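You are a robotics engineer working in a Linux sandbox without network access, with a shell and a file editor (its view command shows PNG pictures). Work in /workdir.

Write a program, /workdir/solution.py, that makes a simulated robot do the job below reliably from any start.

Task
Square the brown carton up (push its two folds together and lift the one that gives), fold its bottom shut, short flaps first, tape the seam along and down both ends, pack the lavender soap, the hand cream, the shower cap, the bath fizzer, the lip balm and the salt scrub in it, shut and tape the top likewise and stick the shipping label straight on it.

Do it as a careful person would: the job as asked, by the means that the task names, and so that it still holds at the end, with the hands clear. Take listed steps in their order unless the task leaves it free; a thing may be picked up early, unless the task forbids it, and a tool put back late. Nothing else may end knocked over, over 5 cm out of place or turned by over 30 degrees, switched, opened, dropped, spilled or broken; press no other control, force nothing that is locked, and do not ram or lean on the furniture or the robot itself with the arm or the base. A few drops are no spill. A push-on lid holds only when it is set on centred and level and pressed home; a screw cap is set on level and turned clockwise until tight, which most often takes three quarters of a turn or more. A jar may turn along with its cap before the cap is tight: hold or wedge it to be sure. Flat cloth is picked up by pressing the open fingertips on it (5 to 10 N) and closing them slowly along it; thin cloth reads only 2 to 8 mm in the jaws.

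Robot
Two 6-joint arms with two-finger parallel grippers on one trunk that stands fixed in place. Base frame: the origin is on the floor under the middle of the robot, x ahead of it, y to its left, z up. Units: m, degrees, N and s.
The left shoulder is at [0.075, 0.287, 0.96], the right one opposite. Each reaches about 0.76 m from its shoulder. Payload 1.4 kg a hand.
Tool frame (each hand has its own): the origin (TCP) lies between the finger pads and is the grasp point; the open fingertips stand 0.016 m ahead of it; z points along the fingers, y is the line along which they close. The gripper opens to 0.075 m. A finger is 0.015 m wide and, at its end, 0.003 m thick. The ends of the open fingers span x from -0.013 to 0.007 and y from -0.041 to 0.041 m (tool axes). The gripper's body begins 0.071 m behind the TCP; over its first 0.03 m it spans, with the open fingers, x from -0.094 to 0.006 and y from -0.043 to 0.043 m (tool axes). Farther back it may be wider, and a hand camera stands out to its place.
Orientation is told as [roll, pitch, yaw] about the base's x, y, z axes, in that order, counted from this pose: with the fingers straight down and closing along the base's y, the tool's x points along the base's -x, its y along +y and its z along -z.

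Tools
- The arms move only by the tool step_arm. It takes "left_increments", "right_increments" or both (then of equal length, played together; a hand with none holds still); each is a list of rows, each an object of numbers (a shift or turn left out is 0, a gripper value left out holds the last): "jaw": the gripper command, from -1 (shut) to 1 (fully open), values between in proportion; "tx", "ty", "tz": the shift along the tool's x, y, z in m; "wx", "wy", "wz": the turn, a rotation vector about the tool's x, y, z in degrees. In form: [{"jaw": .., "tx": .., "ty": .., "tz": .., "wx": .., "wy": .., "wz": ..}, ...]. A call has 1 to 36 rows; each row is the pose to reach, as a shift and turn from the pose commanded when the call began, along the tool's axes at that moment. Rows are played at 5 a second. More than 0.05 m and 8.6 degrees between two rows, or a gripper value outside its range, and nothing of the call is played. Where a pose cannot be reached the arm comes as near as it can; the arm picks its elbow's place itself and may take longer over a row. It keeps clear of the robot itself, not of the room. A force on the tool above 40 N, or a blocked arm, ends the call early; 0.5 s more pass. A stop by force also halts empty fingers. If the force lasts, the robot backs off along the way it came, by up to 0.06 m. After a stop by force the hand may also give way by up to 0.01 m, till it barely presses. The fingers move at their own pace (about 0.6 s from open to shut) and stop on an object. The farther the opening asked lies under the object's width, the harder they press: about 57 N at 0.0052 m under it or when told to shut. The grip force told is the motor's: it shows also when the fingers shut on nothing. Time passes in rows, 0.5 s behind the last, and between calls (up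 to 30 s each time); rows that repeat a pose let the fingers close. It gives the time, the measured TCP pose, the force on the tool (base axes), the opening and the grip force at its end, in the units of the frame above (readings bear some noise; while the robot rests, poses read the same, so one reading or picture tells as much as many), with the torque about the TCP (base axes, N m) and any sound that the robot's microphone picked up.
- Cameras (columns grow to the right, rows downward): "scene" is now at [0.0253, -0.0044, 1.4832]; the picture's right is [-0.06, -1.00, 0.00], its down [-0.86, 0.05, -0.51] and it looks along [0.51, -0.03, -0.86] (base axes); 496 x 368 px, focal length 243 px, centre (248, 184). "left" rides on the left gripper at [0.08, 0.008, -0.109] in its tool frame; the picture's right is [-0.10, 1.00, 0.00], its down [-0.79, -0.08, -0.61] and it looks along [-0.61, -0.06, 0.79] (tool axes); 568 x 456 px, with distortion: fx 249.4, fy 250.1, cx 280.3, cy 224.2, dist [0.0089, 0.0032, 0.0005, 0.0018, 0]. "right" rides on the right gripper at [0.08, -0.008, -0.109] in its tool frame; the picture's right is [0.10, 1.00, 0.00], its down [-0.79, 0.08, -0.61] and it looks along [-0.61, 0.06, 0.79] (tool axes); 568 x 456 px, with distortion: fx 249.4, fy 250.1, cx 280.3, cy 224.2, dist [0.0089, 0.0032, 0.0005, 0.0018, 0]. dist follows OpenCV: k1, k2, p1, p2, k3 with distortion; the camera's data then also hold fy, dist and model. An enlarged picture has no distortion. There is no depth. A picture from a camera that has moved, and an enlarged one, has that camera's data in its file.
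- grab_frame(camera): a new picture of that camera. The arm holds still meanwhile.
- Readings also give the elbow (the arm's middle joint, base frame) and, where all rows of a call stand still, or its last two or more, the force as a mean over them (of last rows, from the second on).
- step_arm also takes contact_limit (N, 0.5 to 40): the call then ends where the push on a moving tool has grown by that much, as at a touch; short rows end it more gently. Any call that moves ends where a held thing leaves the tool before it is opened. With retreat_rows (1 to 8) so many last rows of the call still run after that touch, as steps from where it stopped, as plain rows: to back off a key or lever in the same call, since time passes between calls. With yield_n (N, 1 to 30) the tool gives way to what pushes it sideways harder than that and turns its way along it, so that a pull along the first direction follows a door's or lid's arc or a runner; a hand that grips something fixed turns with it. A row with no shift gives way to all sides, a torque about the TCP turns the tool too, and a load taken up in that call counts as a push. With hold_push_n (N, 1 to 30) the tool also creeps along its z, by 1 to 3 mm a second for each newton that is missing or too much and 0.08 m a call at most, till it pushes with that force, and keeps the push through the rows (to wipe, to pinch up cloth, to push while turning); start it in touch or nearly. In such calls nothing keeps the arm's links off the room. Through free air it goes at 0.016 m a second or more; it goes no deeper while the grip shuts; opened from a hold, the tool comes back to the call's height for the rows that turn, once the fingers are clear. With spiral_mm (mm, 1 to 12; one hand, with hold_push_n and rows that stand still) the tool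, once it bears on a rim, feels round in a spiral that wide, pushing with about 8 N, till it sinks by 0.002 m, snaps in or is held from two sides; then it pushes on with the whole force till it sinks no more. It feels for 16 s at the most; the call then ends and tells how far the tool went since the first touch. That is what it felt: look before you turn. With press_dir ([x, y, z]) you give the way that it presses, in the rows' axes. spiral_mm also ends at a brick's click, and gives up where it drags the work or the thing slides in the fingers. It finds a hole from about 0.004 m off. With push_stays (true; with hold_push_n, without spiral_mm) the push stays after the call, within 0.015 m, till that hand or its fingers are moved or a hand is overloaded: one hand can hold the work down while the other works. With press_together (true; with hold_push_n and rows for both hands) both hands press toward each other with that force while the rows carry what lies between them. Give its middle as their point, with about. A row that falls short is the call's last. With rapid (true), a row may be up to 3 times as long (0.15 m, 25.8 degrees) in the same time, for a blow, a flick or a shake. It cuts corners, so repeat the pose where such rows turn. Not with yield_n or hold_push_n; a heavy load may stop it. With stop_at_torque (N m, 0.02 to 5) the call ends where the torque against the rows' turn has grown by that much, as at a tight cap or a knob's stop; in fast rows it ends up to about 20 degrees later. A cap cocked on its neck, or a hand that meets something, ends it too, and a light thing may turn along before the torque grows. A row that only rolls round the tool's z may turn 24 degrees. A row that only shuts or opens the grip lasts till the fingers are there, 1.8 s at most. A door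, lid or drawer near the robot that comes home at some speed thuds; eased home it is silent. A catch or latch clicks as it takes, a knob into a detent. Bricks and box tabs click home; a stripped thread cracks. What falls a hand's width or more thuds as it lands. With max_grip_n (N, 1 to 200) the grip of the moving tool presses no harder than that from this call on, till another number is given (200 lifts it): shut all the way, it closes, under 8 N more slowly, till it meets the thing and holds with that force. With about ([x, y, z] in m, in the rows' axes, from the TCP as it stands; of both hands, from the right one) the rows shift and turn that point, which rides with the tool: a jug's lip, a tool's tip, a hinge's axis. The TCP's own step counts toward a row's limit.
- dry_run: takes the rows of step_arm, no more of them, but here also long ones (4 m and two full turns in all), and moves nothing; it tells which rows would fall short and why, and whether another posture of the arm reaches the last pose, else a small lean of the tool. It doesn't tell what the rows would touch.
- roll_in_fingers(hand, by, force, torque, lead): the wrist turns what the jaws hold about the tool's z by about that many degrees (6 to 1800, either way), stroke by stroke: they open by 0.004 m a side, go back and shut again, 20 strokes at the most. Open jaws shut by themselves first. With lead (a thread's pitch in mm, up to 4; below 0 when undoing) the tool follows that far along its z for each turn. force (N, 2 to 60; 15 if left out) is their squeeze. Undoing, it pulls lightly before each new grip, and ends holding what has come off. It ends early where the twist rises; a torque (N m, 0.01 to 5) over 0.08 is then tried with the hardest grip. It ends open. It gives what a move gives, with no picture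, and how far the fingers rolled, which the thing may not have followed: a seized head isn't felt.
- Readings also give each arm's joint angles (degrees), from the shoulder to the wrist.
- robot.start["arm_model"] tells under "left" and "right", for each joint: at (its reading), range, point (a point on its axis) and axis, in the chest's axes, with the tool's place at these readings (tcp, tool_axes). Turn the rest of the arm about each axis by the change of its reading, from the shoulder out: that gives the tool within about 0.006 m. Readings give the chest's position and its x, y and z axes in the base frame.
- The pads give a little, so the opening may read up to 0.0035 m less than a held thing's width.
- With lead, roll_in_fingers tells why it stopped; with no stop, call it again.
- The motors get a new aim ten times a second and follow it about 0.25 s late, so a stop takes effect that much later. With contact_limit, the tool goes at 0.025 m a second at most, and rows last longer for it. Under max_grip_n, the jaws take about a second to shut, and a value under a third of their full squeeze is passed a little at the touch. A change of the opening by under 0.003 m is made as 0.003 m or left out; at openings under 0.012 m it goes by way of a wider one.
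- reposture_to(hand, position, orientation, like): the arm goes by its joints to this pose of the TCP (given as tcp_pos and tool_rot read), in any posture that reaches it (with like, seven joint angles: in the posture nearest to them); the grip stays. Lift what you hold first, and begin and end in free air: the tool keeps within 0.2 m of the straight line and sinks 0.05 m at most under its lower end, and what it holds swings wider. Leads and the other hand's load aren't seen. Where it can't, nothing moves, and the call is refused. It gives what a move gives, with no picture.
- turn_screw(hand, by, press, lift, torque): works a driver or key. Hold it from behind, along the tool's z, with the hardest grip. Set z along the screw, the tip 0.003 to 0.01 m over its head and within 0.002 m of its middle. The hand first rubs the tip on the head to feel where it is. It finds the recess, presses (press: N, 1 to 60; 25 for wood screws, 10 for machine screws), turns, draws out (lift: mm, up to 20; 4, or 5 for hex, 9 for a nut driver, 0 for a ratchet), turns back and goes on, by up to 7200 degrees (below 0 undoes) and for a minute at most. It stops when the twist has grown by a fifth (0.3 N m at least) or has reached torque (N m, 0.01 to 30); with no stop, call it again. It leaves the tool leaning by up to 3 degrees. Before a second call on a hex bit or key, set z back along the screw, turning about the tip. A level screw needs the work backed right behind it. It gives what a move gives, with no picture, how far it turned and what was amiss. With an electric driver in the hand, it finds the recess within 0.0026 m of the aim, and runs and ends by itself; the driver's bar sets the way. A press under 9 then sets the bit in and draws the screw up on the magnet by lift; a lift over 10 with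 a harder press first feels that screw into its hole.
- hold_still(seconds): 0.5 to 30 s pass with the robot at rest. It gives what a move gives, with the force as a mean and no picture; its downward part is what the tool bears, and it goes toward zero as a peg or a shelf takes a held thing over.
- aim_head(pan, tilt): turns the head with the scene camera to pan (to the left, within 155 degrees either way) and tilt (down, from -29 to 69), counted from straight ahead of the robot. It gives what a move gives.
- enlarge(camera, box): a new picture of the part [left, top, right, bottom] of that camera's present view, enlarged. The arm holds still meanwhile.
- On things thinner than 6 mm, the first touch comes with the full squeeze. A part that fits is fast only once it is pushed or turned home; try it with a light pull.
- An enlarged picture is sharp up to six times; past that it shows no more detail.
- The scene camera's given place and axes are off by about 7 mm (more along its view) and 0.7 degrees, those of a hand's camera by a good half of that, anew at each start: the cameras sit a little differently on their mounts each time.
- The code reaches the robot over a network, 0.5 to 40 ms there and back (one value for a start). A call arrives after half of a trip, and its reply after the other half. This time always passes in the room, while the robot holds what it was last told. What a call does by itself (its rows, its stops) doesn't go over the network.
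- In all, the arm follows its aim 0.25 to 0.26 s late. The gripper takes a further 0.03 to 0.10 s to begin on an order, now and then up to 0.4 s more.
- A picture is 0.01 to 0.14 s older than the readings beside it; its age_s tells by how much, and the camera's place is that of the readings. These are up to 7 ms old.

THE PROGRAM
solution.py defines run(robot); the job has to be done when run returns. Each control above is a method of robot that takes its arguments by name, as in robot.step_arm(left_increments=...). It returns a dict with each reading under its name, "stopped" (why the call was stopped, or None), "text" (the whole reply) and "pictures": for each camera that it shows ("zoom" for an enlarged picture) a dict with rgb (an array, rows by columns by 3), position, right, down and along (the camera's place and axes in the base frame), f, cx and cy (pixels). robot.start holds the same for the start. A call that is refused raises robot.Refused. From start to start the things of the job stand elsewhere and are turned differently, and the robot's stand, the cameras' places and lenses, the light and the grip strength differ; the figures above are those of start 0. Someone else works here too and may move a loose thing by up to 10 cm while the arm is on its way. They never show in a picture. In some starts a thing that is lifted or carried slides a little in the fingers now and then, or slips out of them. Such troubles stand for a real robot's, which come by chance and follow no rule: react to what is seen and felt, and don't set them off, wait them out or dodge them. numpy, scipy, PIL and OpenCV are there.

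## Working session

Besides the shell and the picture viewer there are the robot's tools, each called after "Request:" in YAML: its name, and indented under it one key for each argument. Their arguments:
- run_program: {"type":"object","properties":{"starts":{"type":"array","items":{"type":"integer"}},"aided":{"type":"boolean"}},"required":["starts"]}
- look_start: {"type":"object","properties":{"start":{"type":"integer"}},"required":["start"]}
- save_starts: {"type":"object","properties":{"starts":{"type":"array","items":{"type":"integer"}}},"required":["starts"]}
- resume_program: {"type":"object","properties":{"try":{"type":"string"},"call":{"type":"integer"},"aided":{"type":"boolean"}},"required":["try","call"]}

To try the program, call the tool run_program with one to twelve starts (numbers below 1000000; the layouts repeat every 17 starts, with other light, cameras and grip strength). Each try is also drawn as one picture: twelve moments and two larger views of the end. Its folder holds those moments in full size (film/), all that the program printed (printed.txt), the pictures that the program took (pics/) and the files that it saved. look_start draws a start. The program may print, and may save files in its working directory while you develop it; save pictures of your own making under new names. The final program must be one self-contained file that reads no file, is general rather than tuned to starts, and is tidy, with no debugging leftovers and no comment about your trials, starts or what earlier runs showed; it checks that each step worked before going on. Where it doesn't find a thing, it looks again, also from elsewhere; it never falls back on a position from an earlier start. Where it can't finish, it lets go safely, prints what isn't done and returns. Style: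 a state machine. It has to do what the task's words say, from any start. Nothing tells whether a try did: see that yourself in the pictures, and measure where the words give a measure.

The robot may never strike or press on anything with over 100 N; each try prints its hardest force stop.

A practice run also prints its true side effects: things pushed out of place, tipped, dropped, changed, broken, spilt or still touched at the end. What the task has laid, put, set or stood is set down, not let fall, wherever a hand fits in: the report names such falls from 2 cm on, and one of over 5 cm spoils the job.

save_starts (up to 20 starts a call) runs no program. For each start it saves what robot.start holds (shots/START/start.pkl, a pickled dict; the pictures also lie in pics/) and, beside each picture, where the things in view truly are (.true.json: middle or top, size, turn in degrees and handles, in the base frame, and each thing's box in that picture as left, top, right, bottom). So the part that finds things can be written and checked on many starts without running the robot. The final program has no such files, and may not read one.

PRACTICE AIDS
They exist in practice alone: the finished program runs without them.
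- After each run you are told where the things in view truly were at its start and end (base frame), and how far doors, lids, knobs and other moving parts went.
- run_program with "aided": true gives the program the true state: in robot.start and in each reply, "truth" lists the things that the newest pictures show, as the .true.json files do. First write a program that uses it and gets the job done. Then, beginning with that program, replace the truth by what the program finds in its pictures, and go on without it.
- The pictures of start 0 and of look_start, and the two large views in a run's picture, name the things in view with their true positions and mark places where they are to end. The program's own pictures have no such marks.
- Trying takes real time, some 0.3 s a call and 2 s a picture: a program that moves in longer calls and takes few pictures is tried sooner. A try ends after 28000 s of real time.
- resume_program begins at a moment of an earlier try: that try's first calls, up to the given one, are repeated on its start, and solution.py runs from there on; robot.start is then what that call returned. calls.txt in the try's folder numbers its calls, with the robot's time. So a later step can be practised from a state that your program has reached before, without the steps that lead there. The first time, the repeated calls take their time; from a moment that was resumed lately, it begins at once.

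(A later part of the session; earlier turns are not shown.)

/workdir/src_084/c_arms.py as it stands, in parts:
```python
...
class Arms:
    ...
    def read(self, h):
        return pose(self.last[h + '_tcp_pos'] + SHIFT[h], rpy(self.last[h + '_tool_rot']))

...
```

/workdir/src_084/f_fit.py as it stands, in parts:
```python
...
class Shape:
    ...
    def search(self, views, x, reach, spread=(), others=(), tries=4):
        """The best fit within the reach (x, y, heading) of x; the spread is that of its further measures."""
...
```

```bash
cd /workdir; cat src/j_flaps.py src/l_flip.py src/m_pack.py
```

```text
# ------------------------------------------------------- folding the flaps

def off_flap(g, h, T):
    """The pose over a flap from which the open fingers can go round it to T."""
    ends = [shifted(about(T, tip_of(T), T[:3, 1], deg), Z * 0.04) for deg in range(-30, 31, 5)]
    return ends[choose(g, h, [[blend(T, E, 0.5), E] for E in ends], width=0.035, other=g.body(OTHER[h]), cost=np.abs(np.linspace(-0.3, 0.3, 13)))]


def pinch(g, h, which, slide, keep_clear):
    """Takes hold of a standing long flap, in a way that still suits after a slide of the carton."""
    F = flap_frame(g.carton.squared(which), g.carton.rim, which, 0)
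    keys = [(x, slope, flip) for x in np.arange(-0.085, 0.04, 0.015) for slope in range(-50, 51, 5) for flip in (90, -90)]
    holds = np.array([F @ tip([CARD / 2, x, FLAP - 0.025], spin(0, slope) @ spin(2, flip) @ DOWN) for x, slope, flip in keys])
    cost = 2 * lack(ik(h, holds)[1], 12) + V(*[(x / 0.25) ** 2 + (slope / 120) ** 2 for x, slope, _ in keys])
    best = choose(g, h, (slide @ holds)[:, None], width=0.01, other=keep_clear, cost=cost)
    log('   pinch', keys[best])  # dev
    above = off_flap(g, h, holds[best])
    g.travel(h, above, width=0.035)
    moved = g.confirm(g.carton, slack=0.012)
    g.follow({h: [moved @ above, moved @ holds[best]]}, v=0.05)
    g.grip(h, 0)
    g.show('pinch', [h])  # dev
    if not 0.0015 < g.width(h) < 0.007:
        raise Trouble('the flap is not between the fingers')
    g.relax(h)
    g.push[h] = -3 * Z


def release(g, h):
    """Lets go of a pinched flap and draws the fingers off it."""
    g.relax(h)
    g.grip(h, 0.035)
    g.move({h: off_flap(g, h, g.aim[h])}, v=0.08)


def splay(g, h, which):
    """Bends a long flap outward, so that the short flaps can pass it."""
    F = flap_frame(g.carton.squared(which), g.carton.rim, which, 0)
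    pinch(g, h, which, about(pose(), F[:3, 3], F[:3, 1], 24), g.body(OTHER[h]))
    g.push[h] = np.zeros(3)
    for T in [about(g.aim[h], F[:3, 3], F[:3, 1], deg) for deg in (12, 24, 24, 6)]:
        g.follow({h: T}, hold=[OTHER[h]], most=8)
        g.show('splay', F=g.carton.frame); g.snap(F[:3, 3])  # dev
    release(g, h)


SHORT = {-22: 0, -12: 0, -3: 1, 5: 4, 13: 5, 22: 5, 32: 5, 45: 4, 60: 3, 75: 3, 90: 3, 105: 3, 119: 3, 131: 3}   # a short flap's angles and forces


def short_path(g, h, which, S, other=None):
    """Tool poses and openings with which the fingertips bend a short flap well past square, and poses for the way back.

    While nothing else keeps the carton square, the tips start apart: they turn the skewed end wall square
    before the flap's corners can catch on the long flaps."""
    carton, steps = g.carton, V(*SHORT)
    rim, opposite = carton.rim, min(carton.flaps[(which + 2) % 4], 62)
    steps[0] -= max(0, 90 - carton.angle)
    widths = 0.032 * (steps < 50) * (carton.way == STANDING and opposite < 45)
    frames = [flap_frame(S, rim, which, a) for a in steps]
    points = [at(F, [0.005, np.interp(a, (65, 110), (-0.038, 0)), np.interp(a, (75, 105), (0.057, 0.054))]) for a, F in zip(steps, frames)]
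    holder = [] if other else [block(S @ flat(0, 0, 90 * which, 0), (-0.11, -0.3, rim + 0.1), (0.02, -0.03, rim + 0.35))]
    scenes = [carton_blocks(S, rim, np.roll((max(a, -10) + (20 if a < 50 else 5), 0, opposite, 0), which)) + holder for a in steps]

    def off_face(k, R):
        y = R[:, :, 1] @ frames[max(k, 2)][:3, :3]
        return (widths[k] > 0) * ((y[:, 0] / 0.2) ** 2 + (np.maximum(np.abs(y[:, 2]) - 0.35, 0) / 0.1) ** 2)

    path = trace(g, h, points, scenes, other, widths, off_face)
    for k in np.flatnonzero(widths):
        y, n = path[k][:3, 1], frames[max(k, 2)][:3, 0]
        path[k] = about(path[k], points[k], np.cross(n, y), np.degrees(np.arcsin(y @ n)))
    return path, widths, [shifted(T, (points[-1] - p) * (1, 1, 0)) for T, p in zip(path[11:5:-1], points[11:5:-1])]


def crease_short(g, which, goal, doubt):
    """One hand holds a long flap, and by it slides the carton to the goal; the other bends a short flap so far that it stays half shut."""
    carton, (h, holder, wall) = g.carton, ('left', 'right', RIGHT) if which == FAR else ('right', 'left', LEFT)
    slide, in_the_way = goal @ inv(carton.squared(wall)), carton.flaps[(wall + 2) % 4] + doubt > 2
    pinch(g, holder, wall, slide, swept(h, short_path(g, h, which, goal)[0][1::2], hand_balls(0.02)))
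    if np.any(gap(goal, carton.squared(wall)) > (0.015, 5)):
        g.push[holder] = np.zeros(3)
        g.follow({holder: [blend(pose(), slide, s) @ g.aim[holder] for s in (0.25, 0.5, 0.75, 1, 1)]}, v=0.05, w=20, most=5)
        g.relax(holder)
        g.push[holder] = -3 * Z
        carton.expect(frame=slide @ carton.frame)
        g.look(carton)
    if in_the_way:
        splay(g, h, (wall + 2) % 4)
    S = carton.squared(wall)
    path, widths, back = short_path(g, h, which, S, g.body(holder))
    check(h, path[:8], width=widths[0], other=g.body(holder))  # dev
    g.travel(h, path[0], width=widths[0])
    g.settle(h)
    carton.expect(frame=S, angle=90 if carton.way == UPRIGHT else 88, flaps={which: 67})
    for k, (deg, force) in list(enumerate(SHORT.items()))[1:]:
        if widths[k] < widths[k - 1]:
            g.grip(h, 0)
        g.drag[h] = -force * flap_frame(S, carton.rim, which, deg)[:3, 0]
        g.follow({h: path[k]}, hold=[holder], most=6)
        if deg in (13, 45, 60, 75, 105, 131): g.show(deg, F=S)  # dev
        if deg in (32, 131): g.snap(at(S, Z * carton.rim))  # dev
        if np.linalg.norm(g.error(h)) > 0.022:
            g.relax(*HANDS)
            g.move({h: path[k - 1::-1]}, v=0.08)
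            raise Trouble('the flap is caught')
    g.relax(*HANDS)
    g.move({h: back}, v=0.1)
    g.stand_back(h)
    release(g, holder)


def bar(S, rim, up=0.0, lean=8, y=0.022):
    """The left tool with the slanting edge of its shut fingers lying along the seam."""
    R = S[:3, :3] @ spin(0, -lean) @ axes([cos(50), 0, -sin(50)], x=Z)
    return tip(at(S, [0.058, y, rim + up]), R)


NOTCH = V(-0.03, 0, -0.016)   # on the slanting edge of the shut fingers
SWING = {8: 18, 16: 18, 24: 15, 33: 11, 42: 8, 52: 6, 64: 5, 75: 5, 86: 5}   # a long flap's angles, and the force at each


def edge_path(S, rim, which, x, start, azimuth, lean):
    """Tool poses that come down on a long flap's edge with the fingers' slanting edge and swing it shut."""
    R, path = spin(2, azimuth) @ spin(0, lean) @ axes([-cos(48), 0, -sin(48)], x=Z), []
    for a in (start, *SWING):
        edge = at(flap_frame(S, rim, which, a), [CARD / 2, x if which == RIGHT else -x, FLAP + 0.001])
        path.append(pose(edge, flap_frame(S, rim, which, max(-10, a - 80))[:3, :3] @ R) @ pose(-NOTCH))
    return [shifted(path[0], 0.035 * Z), shifted(path[0], 0.008 * Z)] + path


def plan_edge(g, h, which, places, other, angles):
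    S, rim, start = g.carton.frame, g.carton.rim, np.clip(g.carton.flaps[which], -10, 5)
    keys = [(x, az, lean) for x in places for az in range(-60, 61, 5) for lean in range(-30, 31, 10)]
    options = [edge_path(S, rim, which, x, start, az, lean) for x, az, lean in keys]
    cost = V(*[(az / 150) ** 2 + (lean / 80) ** 2 for _, az, lean in keys])
    return options[choose(g, h, [P[:9] for P in options], [carton_blocks(S, rim, angles)], other=other, cost=cost)]


def crease_long(g, h, path, midway=lambda: None):
    """Bends a long flap flat and lets it come back. The force is steep, so that the light carton neither slides nor tips."""
    g.follow({h: path[1]}, v=0.06)
    g.settle(h)
    for T, (deg, force) in zip(path[2:], [(0, 12), *SWING.items()]):
        g.push[h] = -force * Z
        g.move({h: T}, v=0.05)
        if deg == 52:
            midway()
        if deg in (24, 52, 86): g.show(deg, F=g.carton.frame)  # dev
        if deg in (52, 86): g.snap(tip_of(T))  # dev
    g.push[h] = np.zeros(3)
    g.move({h: path[-2:5:-1] + [shifted(path[6], Z * up) for up in (0.01, 0.04)]}, v=0.06)


def face_arc(S, rim, which, x, start, reach=0.054):
    """The way of a fingertip that presses a creased long flap flat."""
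    along = x if which == RIGHT else -x
    return np.array([at(flap_frame(S, rim, which, a), [0.006, along, reach]) for a in np.linspace(start - 16, 90, 7)])


def crease_first_long(g):
    """The left fingers hold both short flaps down till the right long flap is over them."""
    S, rim = g.carton.frame, g.carton.rim
    path = plan_edge(g, 'right', RIGHT, (0.05, 0.065, 0.08), swept('left', [bar(S, rim, up) for up in (-0.008, 0.01)], hand_balls(0)), [None] * 4)
    g.travel('right', path[0], width=0)
    g.travel('left', bar(S, rim, 0.05, 10, 0.015), width=0)
    g.still_there(g.carton)
    g.follow({'left': [bar(S, rim, 0.03, 8, 0.018), bar(S, rim, 0.01), bar(S, rim, -0.008)]}, v=0.05)
    g.show('bar', F=S); g.snap(at(S, Z * rim))  # dev
    g.carton.expect(flaps={FAR: 80, NEAR: 80, RIGHT: 32})

    def leave():
        options = [[shifted(bar(S, rim, up, 8 + lean * up / 0.12, 0.022 + y * (up / 0.12) ** 2), -back * up * S[:3, 0]) for up in (0.01, 0.04, 0.08, 0.12)]
                   for lean in (10, 20, 30, 40) for y in (0.02, 0.04, 0.06) for back in (0, 0.25, 0.5)]
        g.move({'left': options[choose(g, 'left', options, [carton_blocks(S, rim, (None, 0, None, 52))], other=g.body('right'))]}, v=0.08)
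        g.stand_back('left')

    crease_long(g, 'right', path, leave)


def crease_second_long(g):
    path = plan_edge(g, 'left', LEFT, (-0.04, 0, 0.04), g.body('right'), [None, None, None, g.carton.flaps[RIGHT]])
    g.travel('left', path[0], width=0)
    g.still_there(g.carton)
    g.carton.expect(flaps={LEFT: 42})
    crease_long(g, 'left', path)


def shut_long(g, keep_clear):
    """Presses both long flaps flat and leaves the right hand on them, with a finger on each."""
    S, rim, start = g.carton.frame, g.carton.rim, np.clip(g.carton.flaps, 25, 60)
    turns = [S[:3, :3] @ spin(2, across) @ spin(1, lean) @ DOWN for across in range(30, 51, 5) for lean in range(-60, -29, 5)]
    widths, arc = [0.042 / abs(R[:, 1] @ S[:3, 1]) for R in turns], face_arc(S, rim, RIGHT, 0.08, start[RIGHT]) + 0.004 * Z
    options = [[tip(p + R[:, 1] * np.sign(R[:, 1] @ S[:3, 1]) * (width + 0.003) / 2, R) for p in arc] for R, width in zip(turns, widths)]
    best = choose(g, 'right', options, [[block(S, (-0.115, -0.08, 0), (0.115, 0.08, rim))]], 0.06, keep_clear,
                  V(*[R[2, 2] / 3 for R in turns]))
    scenes = [carton_blocks(S, rim, (None, a + 8, None, start[RIGHT])) for a in np.linspace(start[LEFT], 90, 7)]
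    paths = {'right': options[best]}
    paths['left'] = trace(g, 'left', face_arc(S, rim, LEFT, -0.05, start[LEFT]), scenes, swept('right', options[best][-1:], hand_balls(widths[best])))
    for h, which, width, force in (('left', LEFT, 0, 9), ('right', RIGHT, widths[best], 19)):
        g.travel(h, paths[h][0], width=width)
        if h == 'left':
            g.still_there(g.carton)
        g.settle(h)
        g.move({h: paths[h][1:]}, v=0.05)
        g.push[h] = -force * Z
        g.follow({h: paths[h][-1:] * 2})
        g.carton.x[4 + which] = 90
        g.show('shut', F=S); g.snap(at(S, Z * rim))  # dev
    g.relax('left')
    g.carton.x[4:8] = 90
    g.back_off('left')
    g.follow({'right': paths['right'][-1:] * 2})
    g.stand_back('left')
    g.look(g.carton)
    g.carton.x[4:8] = 90




# -------------------------------------------------- turning the carton over

SQUEEZE, OFF = 13, 0.022     # with what force the hands hold it, and from how far they close in


def body_frame(S, pitch):
    """The middle of the walls of a carton with a shut bottom: it stands on its open flaps at pitch 0 and on its end wall at 90."""
    corners = np.array([[x, 0, z] for x in (-HALF[0] - CARD, HALF[0] + CARD) for z in (-WALL / 2 - FLAP, WALL / 2 + CARD)])
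    return S @ pose(-Z * (corners @ spin(1, pitch).T)[:, 2].min(), spin(1, pitch))


def body_block(B):
    return block(B, (-0.114, -0.079, -0.126), (0.114, 0.079, 0.054))


def clasps(g, h, start, goal, tilt, steps):
    """The way of the carton's middle from start to goal, the merit of a hand's best grip for it, and that grip's tool poses.

    Both open fingertips are on a long wall. They grip only where they stand nearly square on it: the left ones do so
    for tipping, and the right ones are a pivot."""
    shares = np.linspace(0, 1, steps)
    way = np.array([shifted(body_frame(blend(start, goal, s), tilt * s), 0.012 * Z * (tilt > 0)) for s in shares])
    leans = (-12, 12) if tilt and h == 'left' else (-30, -22, -12, 12, 22, 35, 50)
    roll, a, b = np.array([(roll, a, b) for roll in range(0, 360, 10) for a in leans for b in leans if a * b > 0]).T[..., None]
    R = spin(1, roll) @ axes(-SIDE[h] * Y, x=Z) @ spin(1, a + (b - a) * shares)
    T = way @ pose(V(0 if tilt else -0.045, SIDE[h] * (HALF[1] + CARD), -0.005) - R @ TIP - 0.007 * np.sign(a)[..., None] * R[..., 0], R)
    ends = T[:, [0, -1]].copy()
    ends[..., :3, 3] += SIDE[h] * OFF * way[[0, -1], :3, 1]
    cost = np.abs(np.diff(ik(h, T)[0], axis=1)).max((1, 2)) * steps / 1000 + np.abs(T[:, 0, 2, 1]) * (tilt == 0) / 2
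    merit = merits(g, h, np.concatenate([T, ends], 1), [[body_block(B)] for B in (*way, way[0], way[-1])], 0.05, cost=cost)
    log('   clasp', h, brief(spot_of(goal)), tilt, merit.max().round(2), *[round(v[merit.argmax()] * k) for v, k in zip(g.spared, (1, 1000))]) if steps > 3 else 0  # dev
    return way, merit.max(), T[merit.argmax()]


def tipping_place(g):
    """Where the hands can best tip the carton onto its end wall."""
    rows = np.array([(x, y, yaw) for x in (0.36, 0.39, 0.42, 0.45) for y in (-0.02, 0.015, 0.05, 0.085, 0.12) for yaw in (2, 11)])
    body = Solid((-0.13, -0.08, 0), (0.115, 0.08, 0.075), step=0.025).points
    costs = crowding(g, g.carton, flat(*rows.T), body, []) + (((rows - (0.41, 0.02, 11)) / (0.15, 0.25, 40)) ** 2).sum(1)
    return max(((min(clasps(g, h, flat(*rows[k]), flat(*rows[k]), 90, 3)[1] for h in HANDS) - costs[k], k, flat(*rows[k])) for k in np.argsort(costs)[:12]))[2]


def carry(g, goal, tilt):
    """Both hands take the standing carton by its long walls, and slide it to the goal or tip it onto its far end wall there."""
    grips = {}
    for h in HANDS:
        way, _, grips[h] = clasps(g, h, g.carton.frame, goal, tilt, 10 if tilt else 4)
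        if tilt:
            grips[h] = [shifted(grips[h][0], -0.012 * Z), *grips[h], shifted(grips[h][-1], -0.012 * Z)]
    way = [way[0], *way, way[-1]] if tilt else way

    def press(k, off, force, v):
        for h in HANDS:
            g.push[h] = -SIDE[h] * force * way[k][:3, 1]
        g.move({h: shifted(grips[h][k], way[k][:3, 1] * SIDE[h] * off) for h in HANDS}, v=v, w=15)
        g.show(k, F=way[k])  # dev
        return (g.force('right') - g.force('left')) @ way[k][:3, 1] / 2

    for h in HANDS:
        g.travel(h, shifted(grips[h][0], way[0][:3, 1] * SIDE[h] * OFF), width=0.05)
    g.confirm(g.carton)
    g.carton.expect(g.carton.way + (tilt > 0), goal)
    g.follow({h: [shifted(grips[h][0], way[0][:3, 1] * SIDE[h] * off) for off in (0.013, 0.005)] for h in HANDS}, v=0.05)
    depth = next((d for d in (0, 0.004, 0.008, 0.012) if press(0, -d, SQUEEZE, 0.025) > 0.75 * SQUEEZE), None)
    held = depth is not None
    for k in range(1, len(way)):
        held = held and press(k, -depth, SQUEEZE, 0.05) > 0.4 * SQUEEZE
        if k in (1, 6): g.snap(way[k][:3, 3], 2)  # dev
    g.relax(*HANDS)
    g.move({h: shifted(g.aim[h], way[-1][:3, 1] * SIDE[h] * OFF) for h in HANDS}, v=0.04)
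    if not held:
        raise Trouble('the carton has slipped from between the hands')


# ----------------------------------------------------------------- packing

PAD = V(0, 0, 0.008)


def packing_place(g):
    """Where the right hand can best reach into the upright carton."""
    near, O = V(0.37, 0, 30), pose()
    body = Solid((-0.115, -0.08, 0), (0.115, 0.08, 0.075), step=0.025).points
    tools = [('right', [tip([0.02, -0.028, z], leaning(-10, pitch))], hand_balls(0)) for z, pitch in ((0.06, 5), (0.06, 5), (0.15, 12))]
    tools += [('left', [tip([0.11, 0.02, RIM + FLAP + 0.02], leaning(-30))], hand_balls(0))]

    def cost(rows):
        return crowding(g, g.carton, flat(*rows.T), body, tools, 0.025, 0.03) + (((rows - near) / (0.2, 0.2, 50)) ** 2).sum(1)

    return flat(*cheapest(cost, near, (0.035, 0.035, 10))[0])


def way_in(g, P, good, slot, low):
    """Tool poses from over the upright carton to a low height above the pose P inside it."""
    S = g.carton.frame
    walls = [block(S @ flat(0, 0, 90 * k, 0), (HALF[k % 2], -0.09 - 0.03 * (k % 2), 0), (HALF[k % 2] + 0.02, 0.09 + 0.03 * (k % 2), RIM + FLAP)) for k in range(4)]
    ups, shares = np.linspace(RIM + FLAP + 0.012 - slot[2], low + 0.012, 4), (1, 0.6, 0.2, 0)
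    keys = [(more, back) for more in range(0, 41, 5) for back in (-0.02, 0, 0.02, 0.04)]
    options = [[shifted(about(P, P[:3, 3], S[:3, 1], -more * s), S[:3, :3] @ V(-back * s, -slot[1] / 2, up)) for up, s in zip(ups, shares)]
               for more, back in keys]
    hand = np.r_[hand_balls(good.size[1]), g.load['right'].balls]
    best = choose(g, 'right', options, [walls], hand=hand, cost=V(*[more / 200 + abs(back) for more, back in keys]))
    log('   way', keys[best], ik('right', np.array(options[best] + [P]))[1].round())  # dev
    return options[best] + [shifted(P, low * Z)]


def good_grasp(good, way, lean, pitch):
    """The tool on a good, in its frame. With an awkward pitch it takes the far end."""
    end, depth = good.size[0] / 2 - 0.012, np.clip(good.size[2] - 0.015, 0.01, 0.014)
    ahead = min(good.ahead, end) if pitch in good.handy else end
    return pose(spin(2, way) @ V(ahead, 0, good.size[2] / 2 - depth), spin(2, way) @ leaning(lean, pitch)) @ pose(-PAD)


def pick(g, good):
    """The right hand takes a good; gives the pitch with which it holds it."""
    def path(way, lean, pitch):
        T = good.frame @ good_grasp(good, way, lean, pitch)
        rise = Z if pitch in good.handy and abs(lean) < 20 else unit(Z - T[:3, 2])
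        return [shifted(T, up * rise) for up in (0.06, 0.028, 0)]

    keys = [(360 * k / good.ways, lean, pitch) for k in range(good.ways) for lean in range(-32, 33, 8) for pitch in good.pitches]
    options, opening = [path(*key) for key in keys], min(0.075, good.size[1] + 0.022)
    cost = V(*[min((lean / 25) ** 2, abs(lean) / 30) + good.pitches[pitch] for _, lean, pitch in keys])
    best = choose(g, 'right', options, hand=np.r_[hand_balls(opening, 1), hand_balls(good.size[1], 1)], cost=cost, but=good, most=2000)
    log(good.name, keys[best])  # dev
    g.travel('right', options[best][0], width=opening)
    g.confirm(good, 'right', 0.02)
    (above, near, T), pitch = path(*keys[best]), keys[best][2]
    g.follow({'right': near}, v=0.08)
    g.follow({'right': T}, v=0.06, contact_limit=18)
    g.settle('right', near=0.002)
    g.grip('right', 0, rows=7, force=good.squeeze)
    g.show('grip', ['right'], F=good.frame); log('   squeeze', g.last.get('right_finger_force'))  # dev
    if abs(g.width('right') - good.size[1]) > 0.008:
        raise Trouble(f'the {good.name} is not between the fingers')
    g.take('right', good, Load(np.c_[at(inv(good_grasp(good, 0, 0, pitch)), good.corners), np.full(8, 0.005)], 0.06), T)
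    g.move({'right': above}, v=0.08)
    return pitch


def set_aside(g, good, pitch):
    """Sets a good that could only be taken awkwardly down on the table, where the hand has room for a better grip."""
    near, middle = V(0.42, -0.25, 0), pose(good.size[2] / 2 * Z)
    tools = [('right', [middle @ good_grasp(good, 0, 0, p)], hand_balls(0.07, skip=2)) for p in (pitch, good.pitch)]

    def cost(rows):
        return crowding(g, good, flat(*rows.T), at(middle, good.corners), tools, 0.025) + (((rows - near) / (0.2, 0.2, 90)) ** 2).sum(1)

    good.lay(cheapest(cost, near, (0.06, 0.06, 25))[0])
    log('   aside', brief(good.x), cost(good.x[None, :3]))  # dev
    g.load['right'].home = flat(*good.x[:3]) @ tools[0][1][0]
    g.put_back('right')


def pack(g, good):
    """The right hand takes a good and sets it down in the carton; its last slot serves where something stands high in there."""
    pitch = pick(g, good)
    if pitch not in good.handy:
        return set_aside(g, good, pitch)
    held, slot = inv(good_grasp(good, 0, 0, pitch)), good.slots[-1 if g.heap > 0.06 else 0]
    g.look(g.carton)
    S, R = g.carton.frame, leaning(10 * np.sign(slot[1]), good.pitch)
    spot = slot - R @ held[:3, 3]
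    spot[2] = slot[2] + FLOOR - (at(held, good.corners) @ R.T)[:, 2].min()
    P, low = S @ pose(spot, R), max(0.028, g.heap + 0.006 - slot[2])
    way = way_in(g, P, good, slot, low)
    g.travel('right', way[0])
    g.confirm(g.carton)
    g.follow({'right': way[:-1]}, v=0.1)
    g.follow({'right': way[-1]}, v=0.06)
    g.settle('right')
    g.show('over', ['right'], F=S)  # dev
    if not g.touch('right', (0.016 - low) * Z, 9, 0.007):
        g.touch('right', -(0.015 + slot[2]) * Z, 4, 0.005)
    g.show('down', ['right'], F=S); g.snap(at(S, Z * .1)); log('   above slot', mm(g.tcp('right')[2, 3] - P[2, 3]))  # dev
    g.load['right'] = EMPTY
    g.stow(good, g.tcp('right')[2, 3] - P[2, 3] + slot[2] + good.size[2])
    g.grip('right', good.size[1] + 0.007)
    g.move({'right': [shifted(g.aim['right'], 0.025 * Z)] + way[-1 - (low > 0.05):0:-1]}, v=0.08)
    g.move({'right': way[0]})
```

```bash
cd /workdir; sed -n 80,125p runs/084_start18/log.txt | cut -c1-200; echo ......; sed -n 84,104p runs/084_start25/log.txt | cut -c1-200; echo ......; sed -n 335,410p runs/084_start25/log.txt | cut -c1-200
```

```text
   choose off_flap right 6 room 16 clear 60 apart 60
      [159] see carton: 442 28 33 70 1 0 1 -8 r0.67 n543 (284) (-36) | true 441 29 33 70 nan 0 -0 -7
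== ready_gun call 159 t 183 cpu 27
   move gun 506 478 6 -> 506 478 -55 2 1.21
      [161] see tape gun: 506 479 7 r0.72 n146 | true 508 479 6
[166] gun l [377 435 750] e[-2 -1  0] 0d F[2 1 0] w22
      [174] see tape gun: 507 471 -55 r0.67 n172 | true 507 472 -55
      [175] see tape gun: 505 469 -55 r0.74 n439 (248) (259) | true 507 472 -55
== near_flap call 175 t 203 cpu 30
   trace right 2.1 37/49 43/28 45/22 46/18 48/16 49/14 50/11 51/8 51/19 50/15 47/15 56/12 56/10 43/10
   choose pinch left 13 room 17 clear 60 apart 6
   pinch (np.float64(-0.085), -20, -90)
   choose off_flap left 2 room 15 clear 60 apart 60
      [177] see carton: 442 28 33 71 1 0 2 -8 r0.68 n502 | true 441 29 33 70 0 0 -0 -7
[180] pinch l [497 149 967] e[1 0 1] 1d F[ 3 -1 -2] w3
      [186] see carton: 405 6 34 74 1 0 1 -8 r0.65 n471 (236) (62) | true 403 7 34 75 0 -1 nan -7
   trace right 2.9 28/30 22/16 24/20 25/22 26/17 27/14 28/13 29/8 30/18 38/16 48/14 51/16 38/16 41/11
   check  right room [27. 22. 23. 25. 26. 28. 29. 31.] apart [60 60 60 60 60 54 45 35]
[193] 13 l [ 83  77 228] e[ 1 -1  0] 0d F[-3  1 -3] w3 | r [-102   39  228] e[0 1 1] 1d F[ 6  1 -1] w32
      [196] snap 440 33 34 101 0 -1 19 -7
[197] 45 l [101  79 233] e[19  2  5] 5d F[-12  -3  -2] w3 | r [-84  31 202] e[-11  -7 -13] 4d F[17  4 -4] w31
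[199] 60 l [107  77 237] e[25 -1  8] 6d F[-12  -7  -2] w3 | r [-69  17 195] e[ -6 -21  -9] 7d F[14  4 -6] w0
TROUBLE near_flap the flap is caught
[200]  l [430 118 970] e[-40 -21  -7] 11d F[ 1  0 -1] w3 | r [280 -36 953] e[1 1 0] 1d F[0 0 2] w0
   choose back_off left 4 room 4 clear 2 apart 60
      [205] see label feeder: 640 302 -6 r0.83 n204 | true 645 304 -6
      [206] see carton: 393 3 36 82 1 0 8 -8 r0.70 n478 (68) (264) | true 398 9 37 90 nan nan nan nan
      [207] see tray: 468 -297 84 r0.76 n152 
      [208] see leaflet: 783 132 3 r0.86 n223 
      [209] see lavender soap: 393 -240 88 0 0 0 r0.84 n115 | true 393 -239 -93
      [210] see hand cream: 475 -262 -98 0 0 0 r0.91 n124 | true 476 -263 -99
      [211] see salt scrub: 385 -345 0 0 0 0 r0.84 n67 | true 385 -344 -96
      [212] see shower cap: 561 -251 -93 0 0 0 r0.91 n97 | true 562 -252 -93
      [213] see bath fizzer: 550 -365 -9 0 0 0 r0.90 n88 | true 551 -366 -99
      [214] see lip balm: 464 -364 0 0 0 0 r0.71 n58 | true 465 -365 -96
      [215] see tape gun: 505 469 -55 r0.86 n275 
== near_flap call 215 t 248 cpu 39
   trace right 2.1 39/41 43/28 45/22 46/18 48/16 49/14 50/11 51/8 51/19 50/15 47/15 56/12 56/10 43/10
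   choose pinch left 17 room 8 clear 60 apart 23
   pinch (np.float64(-0.085), -10, -90)
   choose off_flap left 0 room 15 clear 60 apart 60
      [217] see carton: 393 3 37 82 1 0 8 -8 r0.70 n447 | true 390 3 37 82 -0 -0 8 -7
[220] pinch l [423 121 967] e[-1  0  1] 0d F[ 3 -1  0] w3
      [226] see carton: 404 8 34 77 1 0 7 -8 r0.69 n472 (256) (256) | true 402 8 34 78 -0 -0 8 -7
   trace right 2.4 38/45 43/28 45/22 47/18 48/16 49/13 49/12 50/10 50/21 49/16 59/18 52/16 39/11 42/9
   check  right room [38. 43. 45. 46. 48. 49. 48. 52.] apart [60 60 60 55 47 38 41 28]
......
      [162] see tape gun: 446 480 10 r0.75 n174 | true 447 480 10
[167] gun l [320 431 750] e[-1  0  0] 0d F[-2 -1 -1] w22
      [175] see tape gun: 451 474 -55 r0.70 n168 | true 452 472 -54
== near_flap call 175 t 202 cpu 28
   trace right 2.1 25/49 42/28 43/22 45/19 46/17 46/14 47/11 48/9 47/20 46/16 43/15 50/12 60/10 51/9
   choose pinch left 11 room 20 clear 60 apart 4
   pinch (np.float64(-0.085), -25, -90)
   choose off_flap left 3 room 15 clear 60 apart 60
      [177] see carton: 426 30 30 61 -0 2 1 -6 r0.67 n500 | true 424 28 30 60 0 0 -0 -5
[180] pinch l [498 151 966] e[1 2 0] 1d F[ 0  0 -2] w2
      [186] see carton: 376 12 33 73 -0 2 0 -5 r0.61 n458 (209) (133) | true 374 12 34 72 0 0 nan -5
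   trace right 3.0 28/29 21/15 22/17 24/17 24/17 25/15 26/13 27/9 27/15 34/16 42/14 59/16 47/11 50/10
   check  right room [27. 21. 22. 24. 25. 26. 27. 28.] apart [60 60 60 60 55 45 36 27]
[191] 13 l [ 85  77 227] e[ 2 -1  0] 0d F[-1 -2  0] w2 | r [-102   40  229] e[0 2 2] 0d F[5 2 0] w32
      [194] snap 407 31 34 97 0 -0 22 -5
[195] 45 l [100  79 230] e[17  1  4] 4d F[-13  -1  -3] w2 | r [-82  34 203] e[ -9  -4 -11] 3d F[17  3 -6] w32
[197] 60 l [109  78 237] e[26  0 10] 7d F[-17  -3   0] w3 | r [-60  29 213] e[ 3 -9  9] 3d F[ 20   2 -10] w0
[198] 75 l [113  85 243] e[29  7 16] 10d F[-15  -5   2] w2 | r [-46  34 204] e[10  4 14] 4d F[ 16   5 -12] w0
TROUBLE near_flap the flap is caught
[200]  l [403 123 972] e[-39 -32 -11] 14d F[0 1 0] w2 | r [251 -28 953] e[0 1 1] 0d F[0 1 1] w0
   choose back_off left 4 room 6 clear 3 apart 60
......
   squeeze 27.6
      [564] see carton: 374 -5 28 90 -6 0 0 1 r0.65 n444 | true 372 -8 28 90 nan nan 0 1
   choose way_in right 16 room 25 clear 9 apart 60
   way (20, -0.02) [25. 26. 26. 30. 40.]
      [566] see carton: 374 -5 28 90 -6 0 0 1 r0.66 n273 | true 372 -8 28 90 -6 0 0 1
[571] over r [-76 -31  67] e[0 0 0] 0d F[3 0 0] w41
[577] down r [-84 -31  37] e[-8 -1  6] 2d F[ 0 -1 -8] w41
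      [578] snap 372 -8 28 90 nan nan -3 1
   above slot 12
== pack call 581 t 739 cpu 87
   choose pick right 374 room 46 clear 6 apart 60
lip balm (45.0, 0, 5)
      [583] see lip balm: 435 -244 0 0 0 0 r0.76 n56 | true 436 -246 87
[586] grip r [ 0  0 -7] e[-1  0  1] 0d F[ 0  0 -4] w39
   squeeze 29.8
      [588] see carton: 375 -5 28 90 -6 -0 -2 2 r0.68 n443 | true 372 -8 28 90 nan nan -1 1
   choose way_in right 10 room 21 clear 8 apart 60
   way (10, 0.02) [23. 23. 21. 22. 26.]
   call 589 | heard: thud / stopped in row 8 (right hand): the held thing left the tool; the commanded pose is now the measured one
TROUBLE pack something has slipped from the right hand
[589]  l [303 327 984] e[ 3 -3  0] 1d F[0 0 0] w34 | r [386 -52 948] e[0 0 0] 0d F[0 0 0] w0
      [593] see label feeder: 604 297 -3 r0.89 n204 | true 605 296 -3
      [594] see carton: 374 -5 28 90 -6 0 -1 1 r0.67 n443 | true 372 -8 28 90 nan nan nan nan
      [595] see tray: 433 -313 87 r0.69 n165 
      [596] see tray: 433 -314 87 r0.74 n330 (188) (194) 
      [597] see leaflet: 763 117 2 r0.79 n240 
      [598] see salt scrub: 517 -260 0 0 0 0 r0.83 n66 | true 518 -263 87
      [599] see tape gun: 448 472 -54 r0.83 n276 | true 448 473 -54
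      [600] see lip balm: 500 -252 0 0 -3 -14 r0.53 n47 (18) (17) | true 430 -104 113
      [601] see lip balm: 500 -253 0 0 -6 -22 r0.43 n55 | true 430 -104 113
   choose look_from left 759 room 46 clear 24 apart 60
      [604] see lip balm: 509 -256 0 -0 -3 -11 r0.51 n57 (20) (17) | true 430 -104 113
      [605] see lip balm: 511 -255 0 -0 -5 -15 r0.51 n55 | true 430 -104 113
   choose look_from left 376 room 36 clear 31 apart 60
      [608] see lip balm: 503 -248 0 0 12 3 r0.39 n87 (21) (18) | true 430 -104 113
      [609] see lip balm: 359 -36 0 0 3 8 r0.29 n169 | true 430 -104 113
   choose look_from right 1434 room 36 clear 45 apart 60
      [612] see lip balm: 428 -102 0 -0 20 -6 r0.93 n51 (40) (36) | true 430 -104 113
      [613] see lip balm: 429 -101 0 -0 28 -9 r0.95 n50 | true 430 -104 113
== pack call 613 t 803 cpu 102
   choose pick right 1981 room 15 clear 1 apart 60
lip balm (270.0, -8, -3)
      [615] see lip balm: 429 -101 0 -0 16 -2 r0.94 n55 | true 430 -104 113
   call 617 | stopped in row 3 (right hand): CONTACT
TROUBLE pack stopped in row 3 (right hand): the force on the tool changed by as much as was asked; the commanded pose now lies on the row's line, as far along as the tool got
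[617]  l [101 620 983] e[ 1  0 -1] 1d F[1 0 0] w34 | r [431 -77 770] e[0 0 0] 0d F[ 2  1 -2] w61
   choose back_off right 3 room 21 clear 9 apart 60
      [622] see label feeder: 604 297 -3 r0.89 n204 | true 605 296 -3
      [623] see carton: 375 3 25 90 -6 0 -1 -1 r0.65 n464 | true 373 0 25 90 nan nan nan nan
      [624] see tray: 431 -314 87 r0.74 n165 
      [625] see leaflet: 763 117 2 r0.78 n240 
      [626] see salt scrub: 518 -262 0 0 0 0 r0.76 n66 | true 518 -263 87
      [627] see tape gun: 448 472 -54 r0.84 n276 | true 448 473 -54
      [628] see lip balm: 421 -110 0 -0 13 1 r0.69 n2 | true 430 -104 113
      [629] see lip balm: 429 -101 0 -0 16 -2 r0.00 n0 (0) (-2) | true 430 -104 113
      [630] see lip balm: 495 -250 0 0 -5 -15 r0.45 n58 (17) (15) | true 430 -104 113
      [631] see lip balm: 495 -250 0 0 -5 -21 r0.46 n57 | true 430 -104 113
   choose look_from right 860 room 44 clear 60 apart 60
      [634] see lip balm: 431 -101 0 -0 11 -19 r0.95 n51 (41) (31) | true 430 -104 113
      [635] see lip balm: 432 -100 0 -0 11 -26 r0.96 n49 | true 430 -104 113
== pack call 635 t 833 cpu 110
   choose pick right 2197 room 34 clear 0 apart 60
lip balm (300.0, -8, -3)
      [637] see lip balm: 422 -110 0 -0 11 -26 r0.00 n0 | true 430 -104 113
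      [638] see lip balm: 471 -161 0 -0 11 -23 r0.61 n6 (0) (3) | true 430 -104 113
TROUBLE pack the lip balm is not seen where it should be
[638]  l [101 620 983] e[ 1  0 -1] 1d F[ 0  1 -1] w34 | r [ 433 -100  804] e[-1 -1  2] 1d F[-1 -1  0] w61
   choose back_off right 0 room 35 clear 31 apart 60
      [642] see label feeder: 604 297 -3 r0.88 n204 | true 605 296 -3
      [643] see carton: 375 3 25 90 -5 0 -1 -1 r0.64 n464 | true 373 0 25 90 nan nan nan nan
      [644] see tray: 429 -314 87 r0.72 n165 
      [645] see leaflet: 763 117 2 r0.79 n240 
      [646] see salt scrub: 518 -261 0 0 0 0 r0.82 n66 | true 518 -263 87
      [647] see tape gun: 448 472 -54 r0.84 n276 | true 448 473 -54
      [648] see lip balm: 422 -109 0 -0 10 -25 r0.75 n2 | true 430 -104 113
      [649] see lip balm: 539 -222 0 0 14 -32 r0.28 n106 (0) (13) | true 430 -104 113
```

```bash
cd /workdir; cat src/b_plan.py | sed -n 1,183p
```

```text
# ---------------------------------------------------------------- planning

FIXED = [block(pose(), (-0.08, -0.425, 0.85), (0.157, 0.425, 0.895)), block(pose(), (-0.075, -0.035, 0.89), (0, 0.035, 1.6)),
         block(pose(), (-0.08, -0.07, 1.4), (0.08, 0.07, 1.6)), block(pose(), (0.1, -1, 0.6), (1.2, 1, TABLE))]
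POSTURES = np.array([turn(spin(2, way) @ X, lean) @ spin(2, roll) @ DOWN for lean in range(0, 71, 10)
                     for way in np.linspace(0, 360, max(1, int(36 * sin(lean))), endpoint=False) for roll in range(0, 360, 15)])


def hand_balls(width, skip=0):
    """Balls (x, y, z, radius in the tool frame) that stand for a gripper; of each finger so many rows are skipped, from its tip."""
    finger = ((0.0145, -0.008, 0.0015), (0.003, -0.014, 0.003), (-0.01, -0.022, 0.0045), (-0.03, -0.048, 0.0075),
              (-0.045, -0.074, 0.01), (-0.06, -0.1, 0.012))
    out = [(x, s * (width / 2 + r), z, r) for s in (-1, 1) for z, back, r in finger[skip:]
           for x in np.linspace(back + r, 0.006 - r, 2 + int(-back / 0.03))]
    out += [(x, y, -0.081, 0.011) for x in np.linspace(-0.084, -0.004, 4) for y in (-0.033, 0, 0.033)]
    out += [(-0.044, 0, z, 0.036) for z in (-0.115, -0.14)]
    return np.array(out + [(0.088, 0, -0.12, 0.02)] + [(x, 0, -0.13, 0.01) for x in (0.005, 0.03, 0.055)])


def balls(h, Q, hand):
    """Centres (postures x balls x 3) and radii of the balls that stand for an arm."""
    (shoulder, elbow, wrist, flange), R = links(h, np.atleast_2d(Q))
    root = elbow + R[1] @ V(0.05, 0, 0.06)
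    arm = [shoulder + (elbow - shoulder) * k for k in (0.5, 0.75, 1)] + [root + (wrist - root) * k for k in np.linspace(0, 1, 6)]
    arm += [flange + R[2] @ (Z * z) for z in (0, 0.04, 0.07)]
    tool = flange[:, None] + (hand[:, :3] + TOOL) @ R[3].transpose(0, 2, 1)
    return np.concatenate([np.stack(arm, 1), tool], 1), np.r_[0.05, 0.05, 0.06, [0.04] * 5, 0.047, [0.04] * 3, hand[:, 3]]


def swept(h, poses, hand):
    """The balls of an arm at all of the tool's poses."""
    P, r = balls(h, ik(h, np.array(poses))[0], hand)
    return np.concatenate(P), np.tile(r, len(P))


def clearance(P, r, blocks, other=None):
    """The least distance, up to 6 cm, of each posture's balls from the boxes and from the balls of the other arm."""
    best, lo, hi = np.full(len(P), 0.06), P.min(0), P.max(0)
    for Ti, half in blocks:
        near = np.all(np.abs(at(Ti, (lo + hi) / 2)) - (hi - lo) / 2 @ np.abs(Ti[:3, :3]).T - half < r[:, None] + 0.06, 1)
        if near.any():
            x, y, z = np.moveaxis(np.abs(at(Ti, P[:, near])) - half, -1, 0)
            outside = np.sqrt(np.maximum(x, 0) ** 2 + np.maximum(y, 0) ** 2 + np.maximum(z, 0) ** 2)
            best = np.minimum(best, (outside + np.minimum(np.maximum(x, np.maximum(y, z)), 0) - r[near]).min(1))
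    if other is not None:
        O, radius = other
        d = np.sqrt(np.maximum((P * P).sum(-1)[..., None] + (O * O).sum(-1) - 2 * P @ O.T, 0))
        best = np.minimum(best, (d - r[:, None] - radius).min((1, 2)))
    return best


def lack(value, wanted):
    return np.maximum(0, 1 - value / wanted) ** 2


def route(h, start, goal, hand, blocks, other, margin=0.025):
    """Postures from start to goal that keep the margin, or as much of it as the two ends allow."""
    scale, rng = V(1.5, 1.5, 1.2, 0.7, 0.6, 0.4), np.random.default_rng(0)
    least = min(5, ik(h, fk(h, np.array([start, goal])))[1].min() - 1)

    def free(Q):
        same, room = ik(h, fk(h, np.atleast_2d(Q)))
        return np.where((room > least) & (np.abs(same - Q).max(-1) < 1), clearance(*balls(h, Q, hand), blocks, other), -1)

    def clear(a, b):
        Q = a + (b - a) * np.linspace(0, 1, 2 + int(np.abs((b - a) * scale).max() / 3))[:, None]
        near_ends = [c + 0.0005 * np.linalg.norm((Q - q) * scale, axis=1) for c, q in zip(ends, (start, goal))]
        return np.all(free(Q) >= np.minimum(margin, np.minimum(*near_ends)))

    def length(way):
        """How far the hand goes with its load, and how high."""
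        Q = np.concatenate([np.linspace(a, b, 6) for a, b in zip(way, way[1:])])
        P = (fk(h, Q) @ np.r_[hand[-1, :3], 1])[:, :3]
        return np.linalg.norm(np.diff(P, axis=0), axis=1) @ (0.3 + P[1:, 2] - TABLE) + 0.001 * np.linalg.norm(np.diff(Q, axis=0) * scale, axis=1).sum()

    def tighten(way):
        for k in range(200 * (len(way) - 2)):
            i = 1 + k % (len(way) - 2)
            a, q, b = way[i - 1:i + 2]
            p = q + rng.random(6) * (rng.random(6) < 0.3) * ((a + b) / 2 - q) + rng.normal(size=6) * rng.uniform(0, 6) / scale
            if length([a, p, b]) < length([a, q, b]) - 0.002 and clear(a, p) and clear(p, b):
                way[i] = p
        return way

    ends = np.minimum(free([start, goal]) - 0.002, margin)
    if clear(start, goal):
        return [start, goal]
    trees = [[start]], [[goal]]
    for k in range(2000):
        q = start + (goal - start) * rng.uniform(-0.1, 1.1) + rng.normal(size=6) * (6 + k * 0.04) / scale
        q = np.clip(q, LIMITS[:, 0] + 6, LIMITS[:, 1] - 6)
        if free(q)[0] < margin:
            continue
        near = [min(tree, key=lambda way: np.linalg.norm((way[-1] - q) * scale) + 10 * len(way)) for tree in trees]
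        linked = [clear(way[-1], q) for way in near]
        if all(linked):
            way, out, i = near[0] + [q] + near[1][::-1], [start], 0
            while i < len(way) - 1:
                i = next(j for j in range(len(way) - 1, i, -1) if j == i + 1 or clear(way[i], way[j]))
                out.append(way[i])
            return tighten(out)
        for tree, way, ok in zip(trees, near, linked):
            if ok:
                tree.append(way + [q])
    raise Trouble(f'there is no free way for the {h} arm')


def trace(g, h, points, scenes, other=None, width=0.0, cost_of=None):
    """Tool poses that take the fingertips through the points with reach and clearance to spare, turning little on the way."""
    R, blocks, stages = POSTURES, FIXED + g.boxes(g.carton), []
    quat = Rotation.from_matrix(R).as_quat()
    for k, p in enumerate(points):
        T, hand = pose(p - R @ TIP, R), hand_balls(np.broadcast_to(width, len(points))[k], skip=2)
        Q, room = ik(h, T)
        ok = np.flatnonzero(room > min(2, room.max() - 3))
        cost = 2 * lack(room[ok], 20) + (0 if cost_of is None else cost_of(k, R[ok]))
        clear = clearance(*balls(h, Q[ok], hand), blocks + scenes[k % len(scenes)])
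        cost += 2 * lack(clear, 0.015)
        keep = np.argsort(cost)[:400]
        ok, cost, clear, back = ok[keep], cost[keep], clear[keep], None
        if other is not None:
            apart = clearance(*balls(h, Q[ok], hand), [], other)
            cost += 3 * lack(apart, 0.035)
            clear = np.minimum(clear, apart)  # dev
        if stages:
            move = np.degrees(2 * np.arccos(np.minimum(1, np.abs(quat[ok] @ quat[stages[-1][0]].T))))
            total = stages[-1][1] + move / 60 + 0.3 * (move / 20) ** 2
            back, cost = total.argmin(1), cost + total.min(1)
        stages.append((ok, cost, back, T[ok], room[ok], clear))
    i, out = stages[-1][1].argmin(), []
    notes = []  # dev
    for _, _, back, T, room, clear in stages[::-1]:
        out.append(T[i])
        notes.append(f'{room[i]:.0f}/{clear[i] * 1000:.0f}')  # dev
        i = i if back is None else back[i]
    log('   trace', h, round(stages[-1][1].min(), 1), *notes[::-1])  # dev
    return out[::-1]


def merits(g, h, options, scenes=((),), width=0.0, other=None, cost=0.0, hand=None, but=None, most=400):
    """For paths (options x steps x poses): how much reach and clearance they have to spare, less their cost; from 1 on it is ample.

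    The thing that is worked on, the carton unless it is given as but, counts only by the boxes in scenes, for each step."""
    Q, room = ik(h, np.asarray(options))
    room, hand = room.min(1), hand_balls(width, skip=2) if hand is None else hand
    ok = np.argsort(np.broadcast_to(cost, len(room)) - np.minimum(room, 20) / 15)[:most]
    clear, apart, blocks = np.full(len(room), -1.0), np.full(len(room), 0.06), FIXED + g.boxes(but or g.carton)
    steps = [balls(h, Q[ok, k], hand) for k in range(Q.shape[1])]
    clear[ok] = np.min([clearance(*b, blocks + list(scenes[k % len(scenes)])) for k, b in enumerate(steps)], 0)
    apart[ok] = np.min([clearance(*b, [], other) for b in steps], 0)
    spare = np.array([room / 15, clear / 0.01, apart / 0.03])
    g.spared = room, clear, apart  # dev
    return np.minimum(spare.min(0), 1) + 0.1 * np.minimum(spare, 2).sum(0) - 0.3 - cost


def choose(g, h, options, *args, **more):
    i = int(merits(g, h, options, *args, **more).argmax())
    log('   choose', sys._getframe(1).f_code.co_name, h, i, 'room %.0f clear %.0f apart %.0f' % tuple(v[i] * k for v, k in zip(g.spared, (1, 1000, 1000))))  # dev
    return i


def crowding(g, thing, F, body, tools, margin=0.03, overhang=0):
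    """For level frames F of a thing: how much its body's points lack clearance and table, and its tool poses reach and clearance.

    Each of the tools is a hand, the poses of which it needs any one, and the hand's balls."""
    blocks, P = g.boxes(thing), body @ F[:, :3, :3].transpose(0, 2, 1) + F[:, None, :3, 3]
    cost = 3 * lack(clearance(P, np.zeros(len(body)), blocks), margin) + 3 * lack(g.inside_table(P).min(1) + overhang, 0.02)
    for h, options, hand in tools:
        Q, room = ik(h, (F[:, None] @ np.array(options)).reshape(-1, 4, 4))
        cost += (lack(room, 20) + lack(clearance(*balls(h, Q, hand), FIXED[:3] + blocks), 0.02)).reshape(len(F), -1).min(1)
    return cost


def cheapest(cost, near, spread):
    """The row of numbers with the least cost, and that cost; rows are drawn ever closer round the best so far."""
    rng, best = np.random.default_rng(0), V(*near)
    for share in (1, 0.6, 0.35, 0.2, 0.1):
        rows = np.r_[[best], best + share * V(*spread) * rng.normal(size=(100, len(best)))]
        costs = cost(rows)
        best = rows[costs.argmin()]
    return best, costs.min()
```

```bash
cd /workdir; for d in runs/07[5-9]_* runs/08[0-4]_*; do f=$d/log.txt; [ -f $f ] || continue; python3 - "$f" <<'E'
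import sys,re
L=open(sys.argv[1]).read().split('\n')
i=0
while i<len(L):
    if L[i].startswith('== near_flap'):
        j=i+1; out=[]
        while j<len(L) and not L[j].startswith('== '):
            l=L[j]
            if l.startswith('   pinch'): out.append(l.strip().replace('np.float64','')[6:32])
            m=re.search(r'snap (.*)',l)
            if m and 'heard' not in l: out.append('S['+' '.join(m.group(1).split()[2:])+']')
            m=re.search(r'see carton: (.*?) r0',l)
            if m and len(out)<=2 : out.append('see['+' '.join(m.group(1).split()[2:])+']')
            if 'TROUBLE' in l: out.append('TROUBLE '+l[-25:]); break
            j+=1
        print(sys.argv[1].split('/')[1], L[i].split()[3], ' '.join(out))
    i+=1
E
done 2>&1 | cut -c1-220 | awk '$2<400'
```

```text
075_start10 174 ((-0.085), -10, -90) see[31 68 0 1 2 -8] see[32 72 -2 1 1 -8] S[32 92 -1 -0 31 -6] S[30 87 -1 1 128 -6]
075_start11 216 ((-0.085), -10, -90) see[30 68 -1 2 2 -10] see[32 77 -1 1 -0 -10] S[32 95 -0 -0 32 -9] S[31 87 -0 0 129 -9]
075_start5 172 ((-0.085), -25, -90) see[32 72 0 1 0 -7] see[34 76 1 -0 -1 -7] S[35 91 0 -0 34 -6] S[33 87 0 0 127 -6]
075_start6 177 ((-0.085), -10, -90) see[31 74 -0 1 1 -6] see[34 76 -0 0 0 -5] S[34 96 -0 -1 29 -5] S[32 87 -0 1 126 -5]
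076_start0 191 ((-0.085), -25, -90) see[32 69 -0 1 2 -9] see[33 74 0 -0 0 -9] S[34 91 0 -1 38 -8] S[32 87 0 -0 127 -8]
076_start15 192 ((-0.085), -5, -90) see[33 75 -1 2 2 -5] see[33 76 -1 0 2 -6] S[34 95 -0 -1 33 -4] S[31 87 -0 -1 129 -4]
076_start2 175 ((-0.085), -10, -90) see[31 73 -0 1 2 -2] see[32 76 -0 0 1 -2] S[32 92 -0 -0 30 -2] S[29 87 -0 0 127 -2]
076_start6 203 ((-0.085), -10, -90) see[31 74 -0 1 0 -7] see[32 77 -0 1 0 -7] S[33 90 0 -0 31 -6] S[30 87 0 0 128 -6]
079_start12 206 ((-0.085), -25, -90) see[35 69 1 1 0 -8] see[37 74 1 0 -1 -8] S[37 98 0 -1 24 -7] S[35 87 0 0 120 -7]
079_start3 227 ((-0.085), -25, -90) see[26 63 0 -3 1 -7] see[35 74 0 -1 0 -7] S[35 101 0 -2 21 -7] TROUBLE r_flap the flap is caught
079_start3 268 ((-0.085), -5, -90) see[35 81 -0 -0 11 -8] S[36 90 -1 -1 31 -7] S[34 87 -1 -0 126 -7]
079_start4 185 ((-0.085), -15, -90) see[32 82 1 1 -1 -3] see[32 83 0 1 -1 -3] S[33 92 1 -0 32 -2] S[32 87 1 0 129 -2]
079_start7 187 ((-0.085), -40, -90) see[34 72 -0 0 -0 -2] see[35 75 -0 -0 0 -2] S[36 93 0 -0 32 -1] S[35 87 0 0 132 -1]
081_start21 187 ((-0.085), -20, -90) see[31 77 -0 0 -0 -5] see[32 78 0 1 -1 -6] S[33 91 0 -0 38 -5] S[31 87 0 0 128 -5]
081_start30 174 ((-0.085), -10, -90) see[32 75 0 0 -0 -1] see[33 77 -1 -0 -1 -1] S[34 91 -1 -0 33 -1] S[32 87 -1 0 127 -1]
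081_start31 194 ((-0.085), -10, -90) see[34 75 -0 2 3 -3] see[34 77 -0 1 1 -3] S[35 91 -0 -1 32 -2] S[32 87 -0 1 128 -2]
081_start33 190 ((-0.085), -10, -90) see[33 71 1 1 0 -5] see[33 75 1 0 -0 -5] S[34 91 0 -1 31 -4] S[32 87 0 -1 125 -4]
084_start18 175 ((-0.085), -20, -90) see[33 71 1 0 2 -8] see[34 74 1 0 1 -8] S[34 101 0 -1 19 -7] TROUBLE r_flap the flap is caught
084_start18 215 ((-0.085), -10, -90) see[37 82 1 0 8 -8] see[34 77 1 0 7 -8] S[34 91 -0 -0 31 -7] S[32 87 -0 1 128 -7]
084_start25 175 ((-0.085), -25, -90) see[30 61 -0 2 1 -6] see[33 73 -0 2 0 -5] S[34 97 0 -0 22 -5] TROUBLE r_flap the flap is caught
084_start25 215 ((-0.085), -10, -90) see[34 87 0 -0 31 -6] see[32 81 0 -0 31 -5] S[32 81 0 -0 42 -5] S[32 87 0 -0 129 -7]
084_start31 187 ((-0.085), -15, -90) see[34 73 0 1 0 -3] see[34 77 0 1 -1 -2] S[35 92 0 -1 35 -1] S[33 87 0 -0 130 -1]
084_start33 194 ((-0.085), -20, -90) see[32 66 1 1 2 -8] see[34 77 1 1 1 -8] S[34 91 0 -0 31 -7] S[33 87 0 0 126 -7]
```

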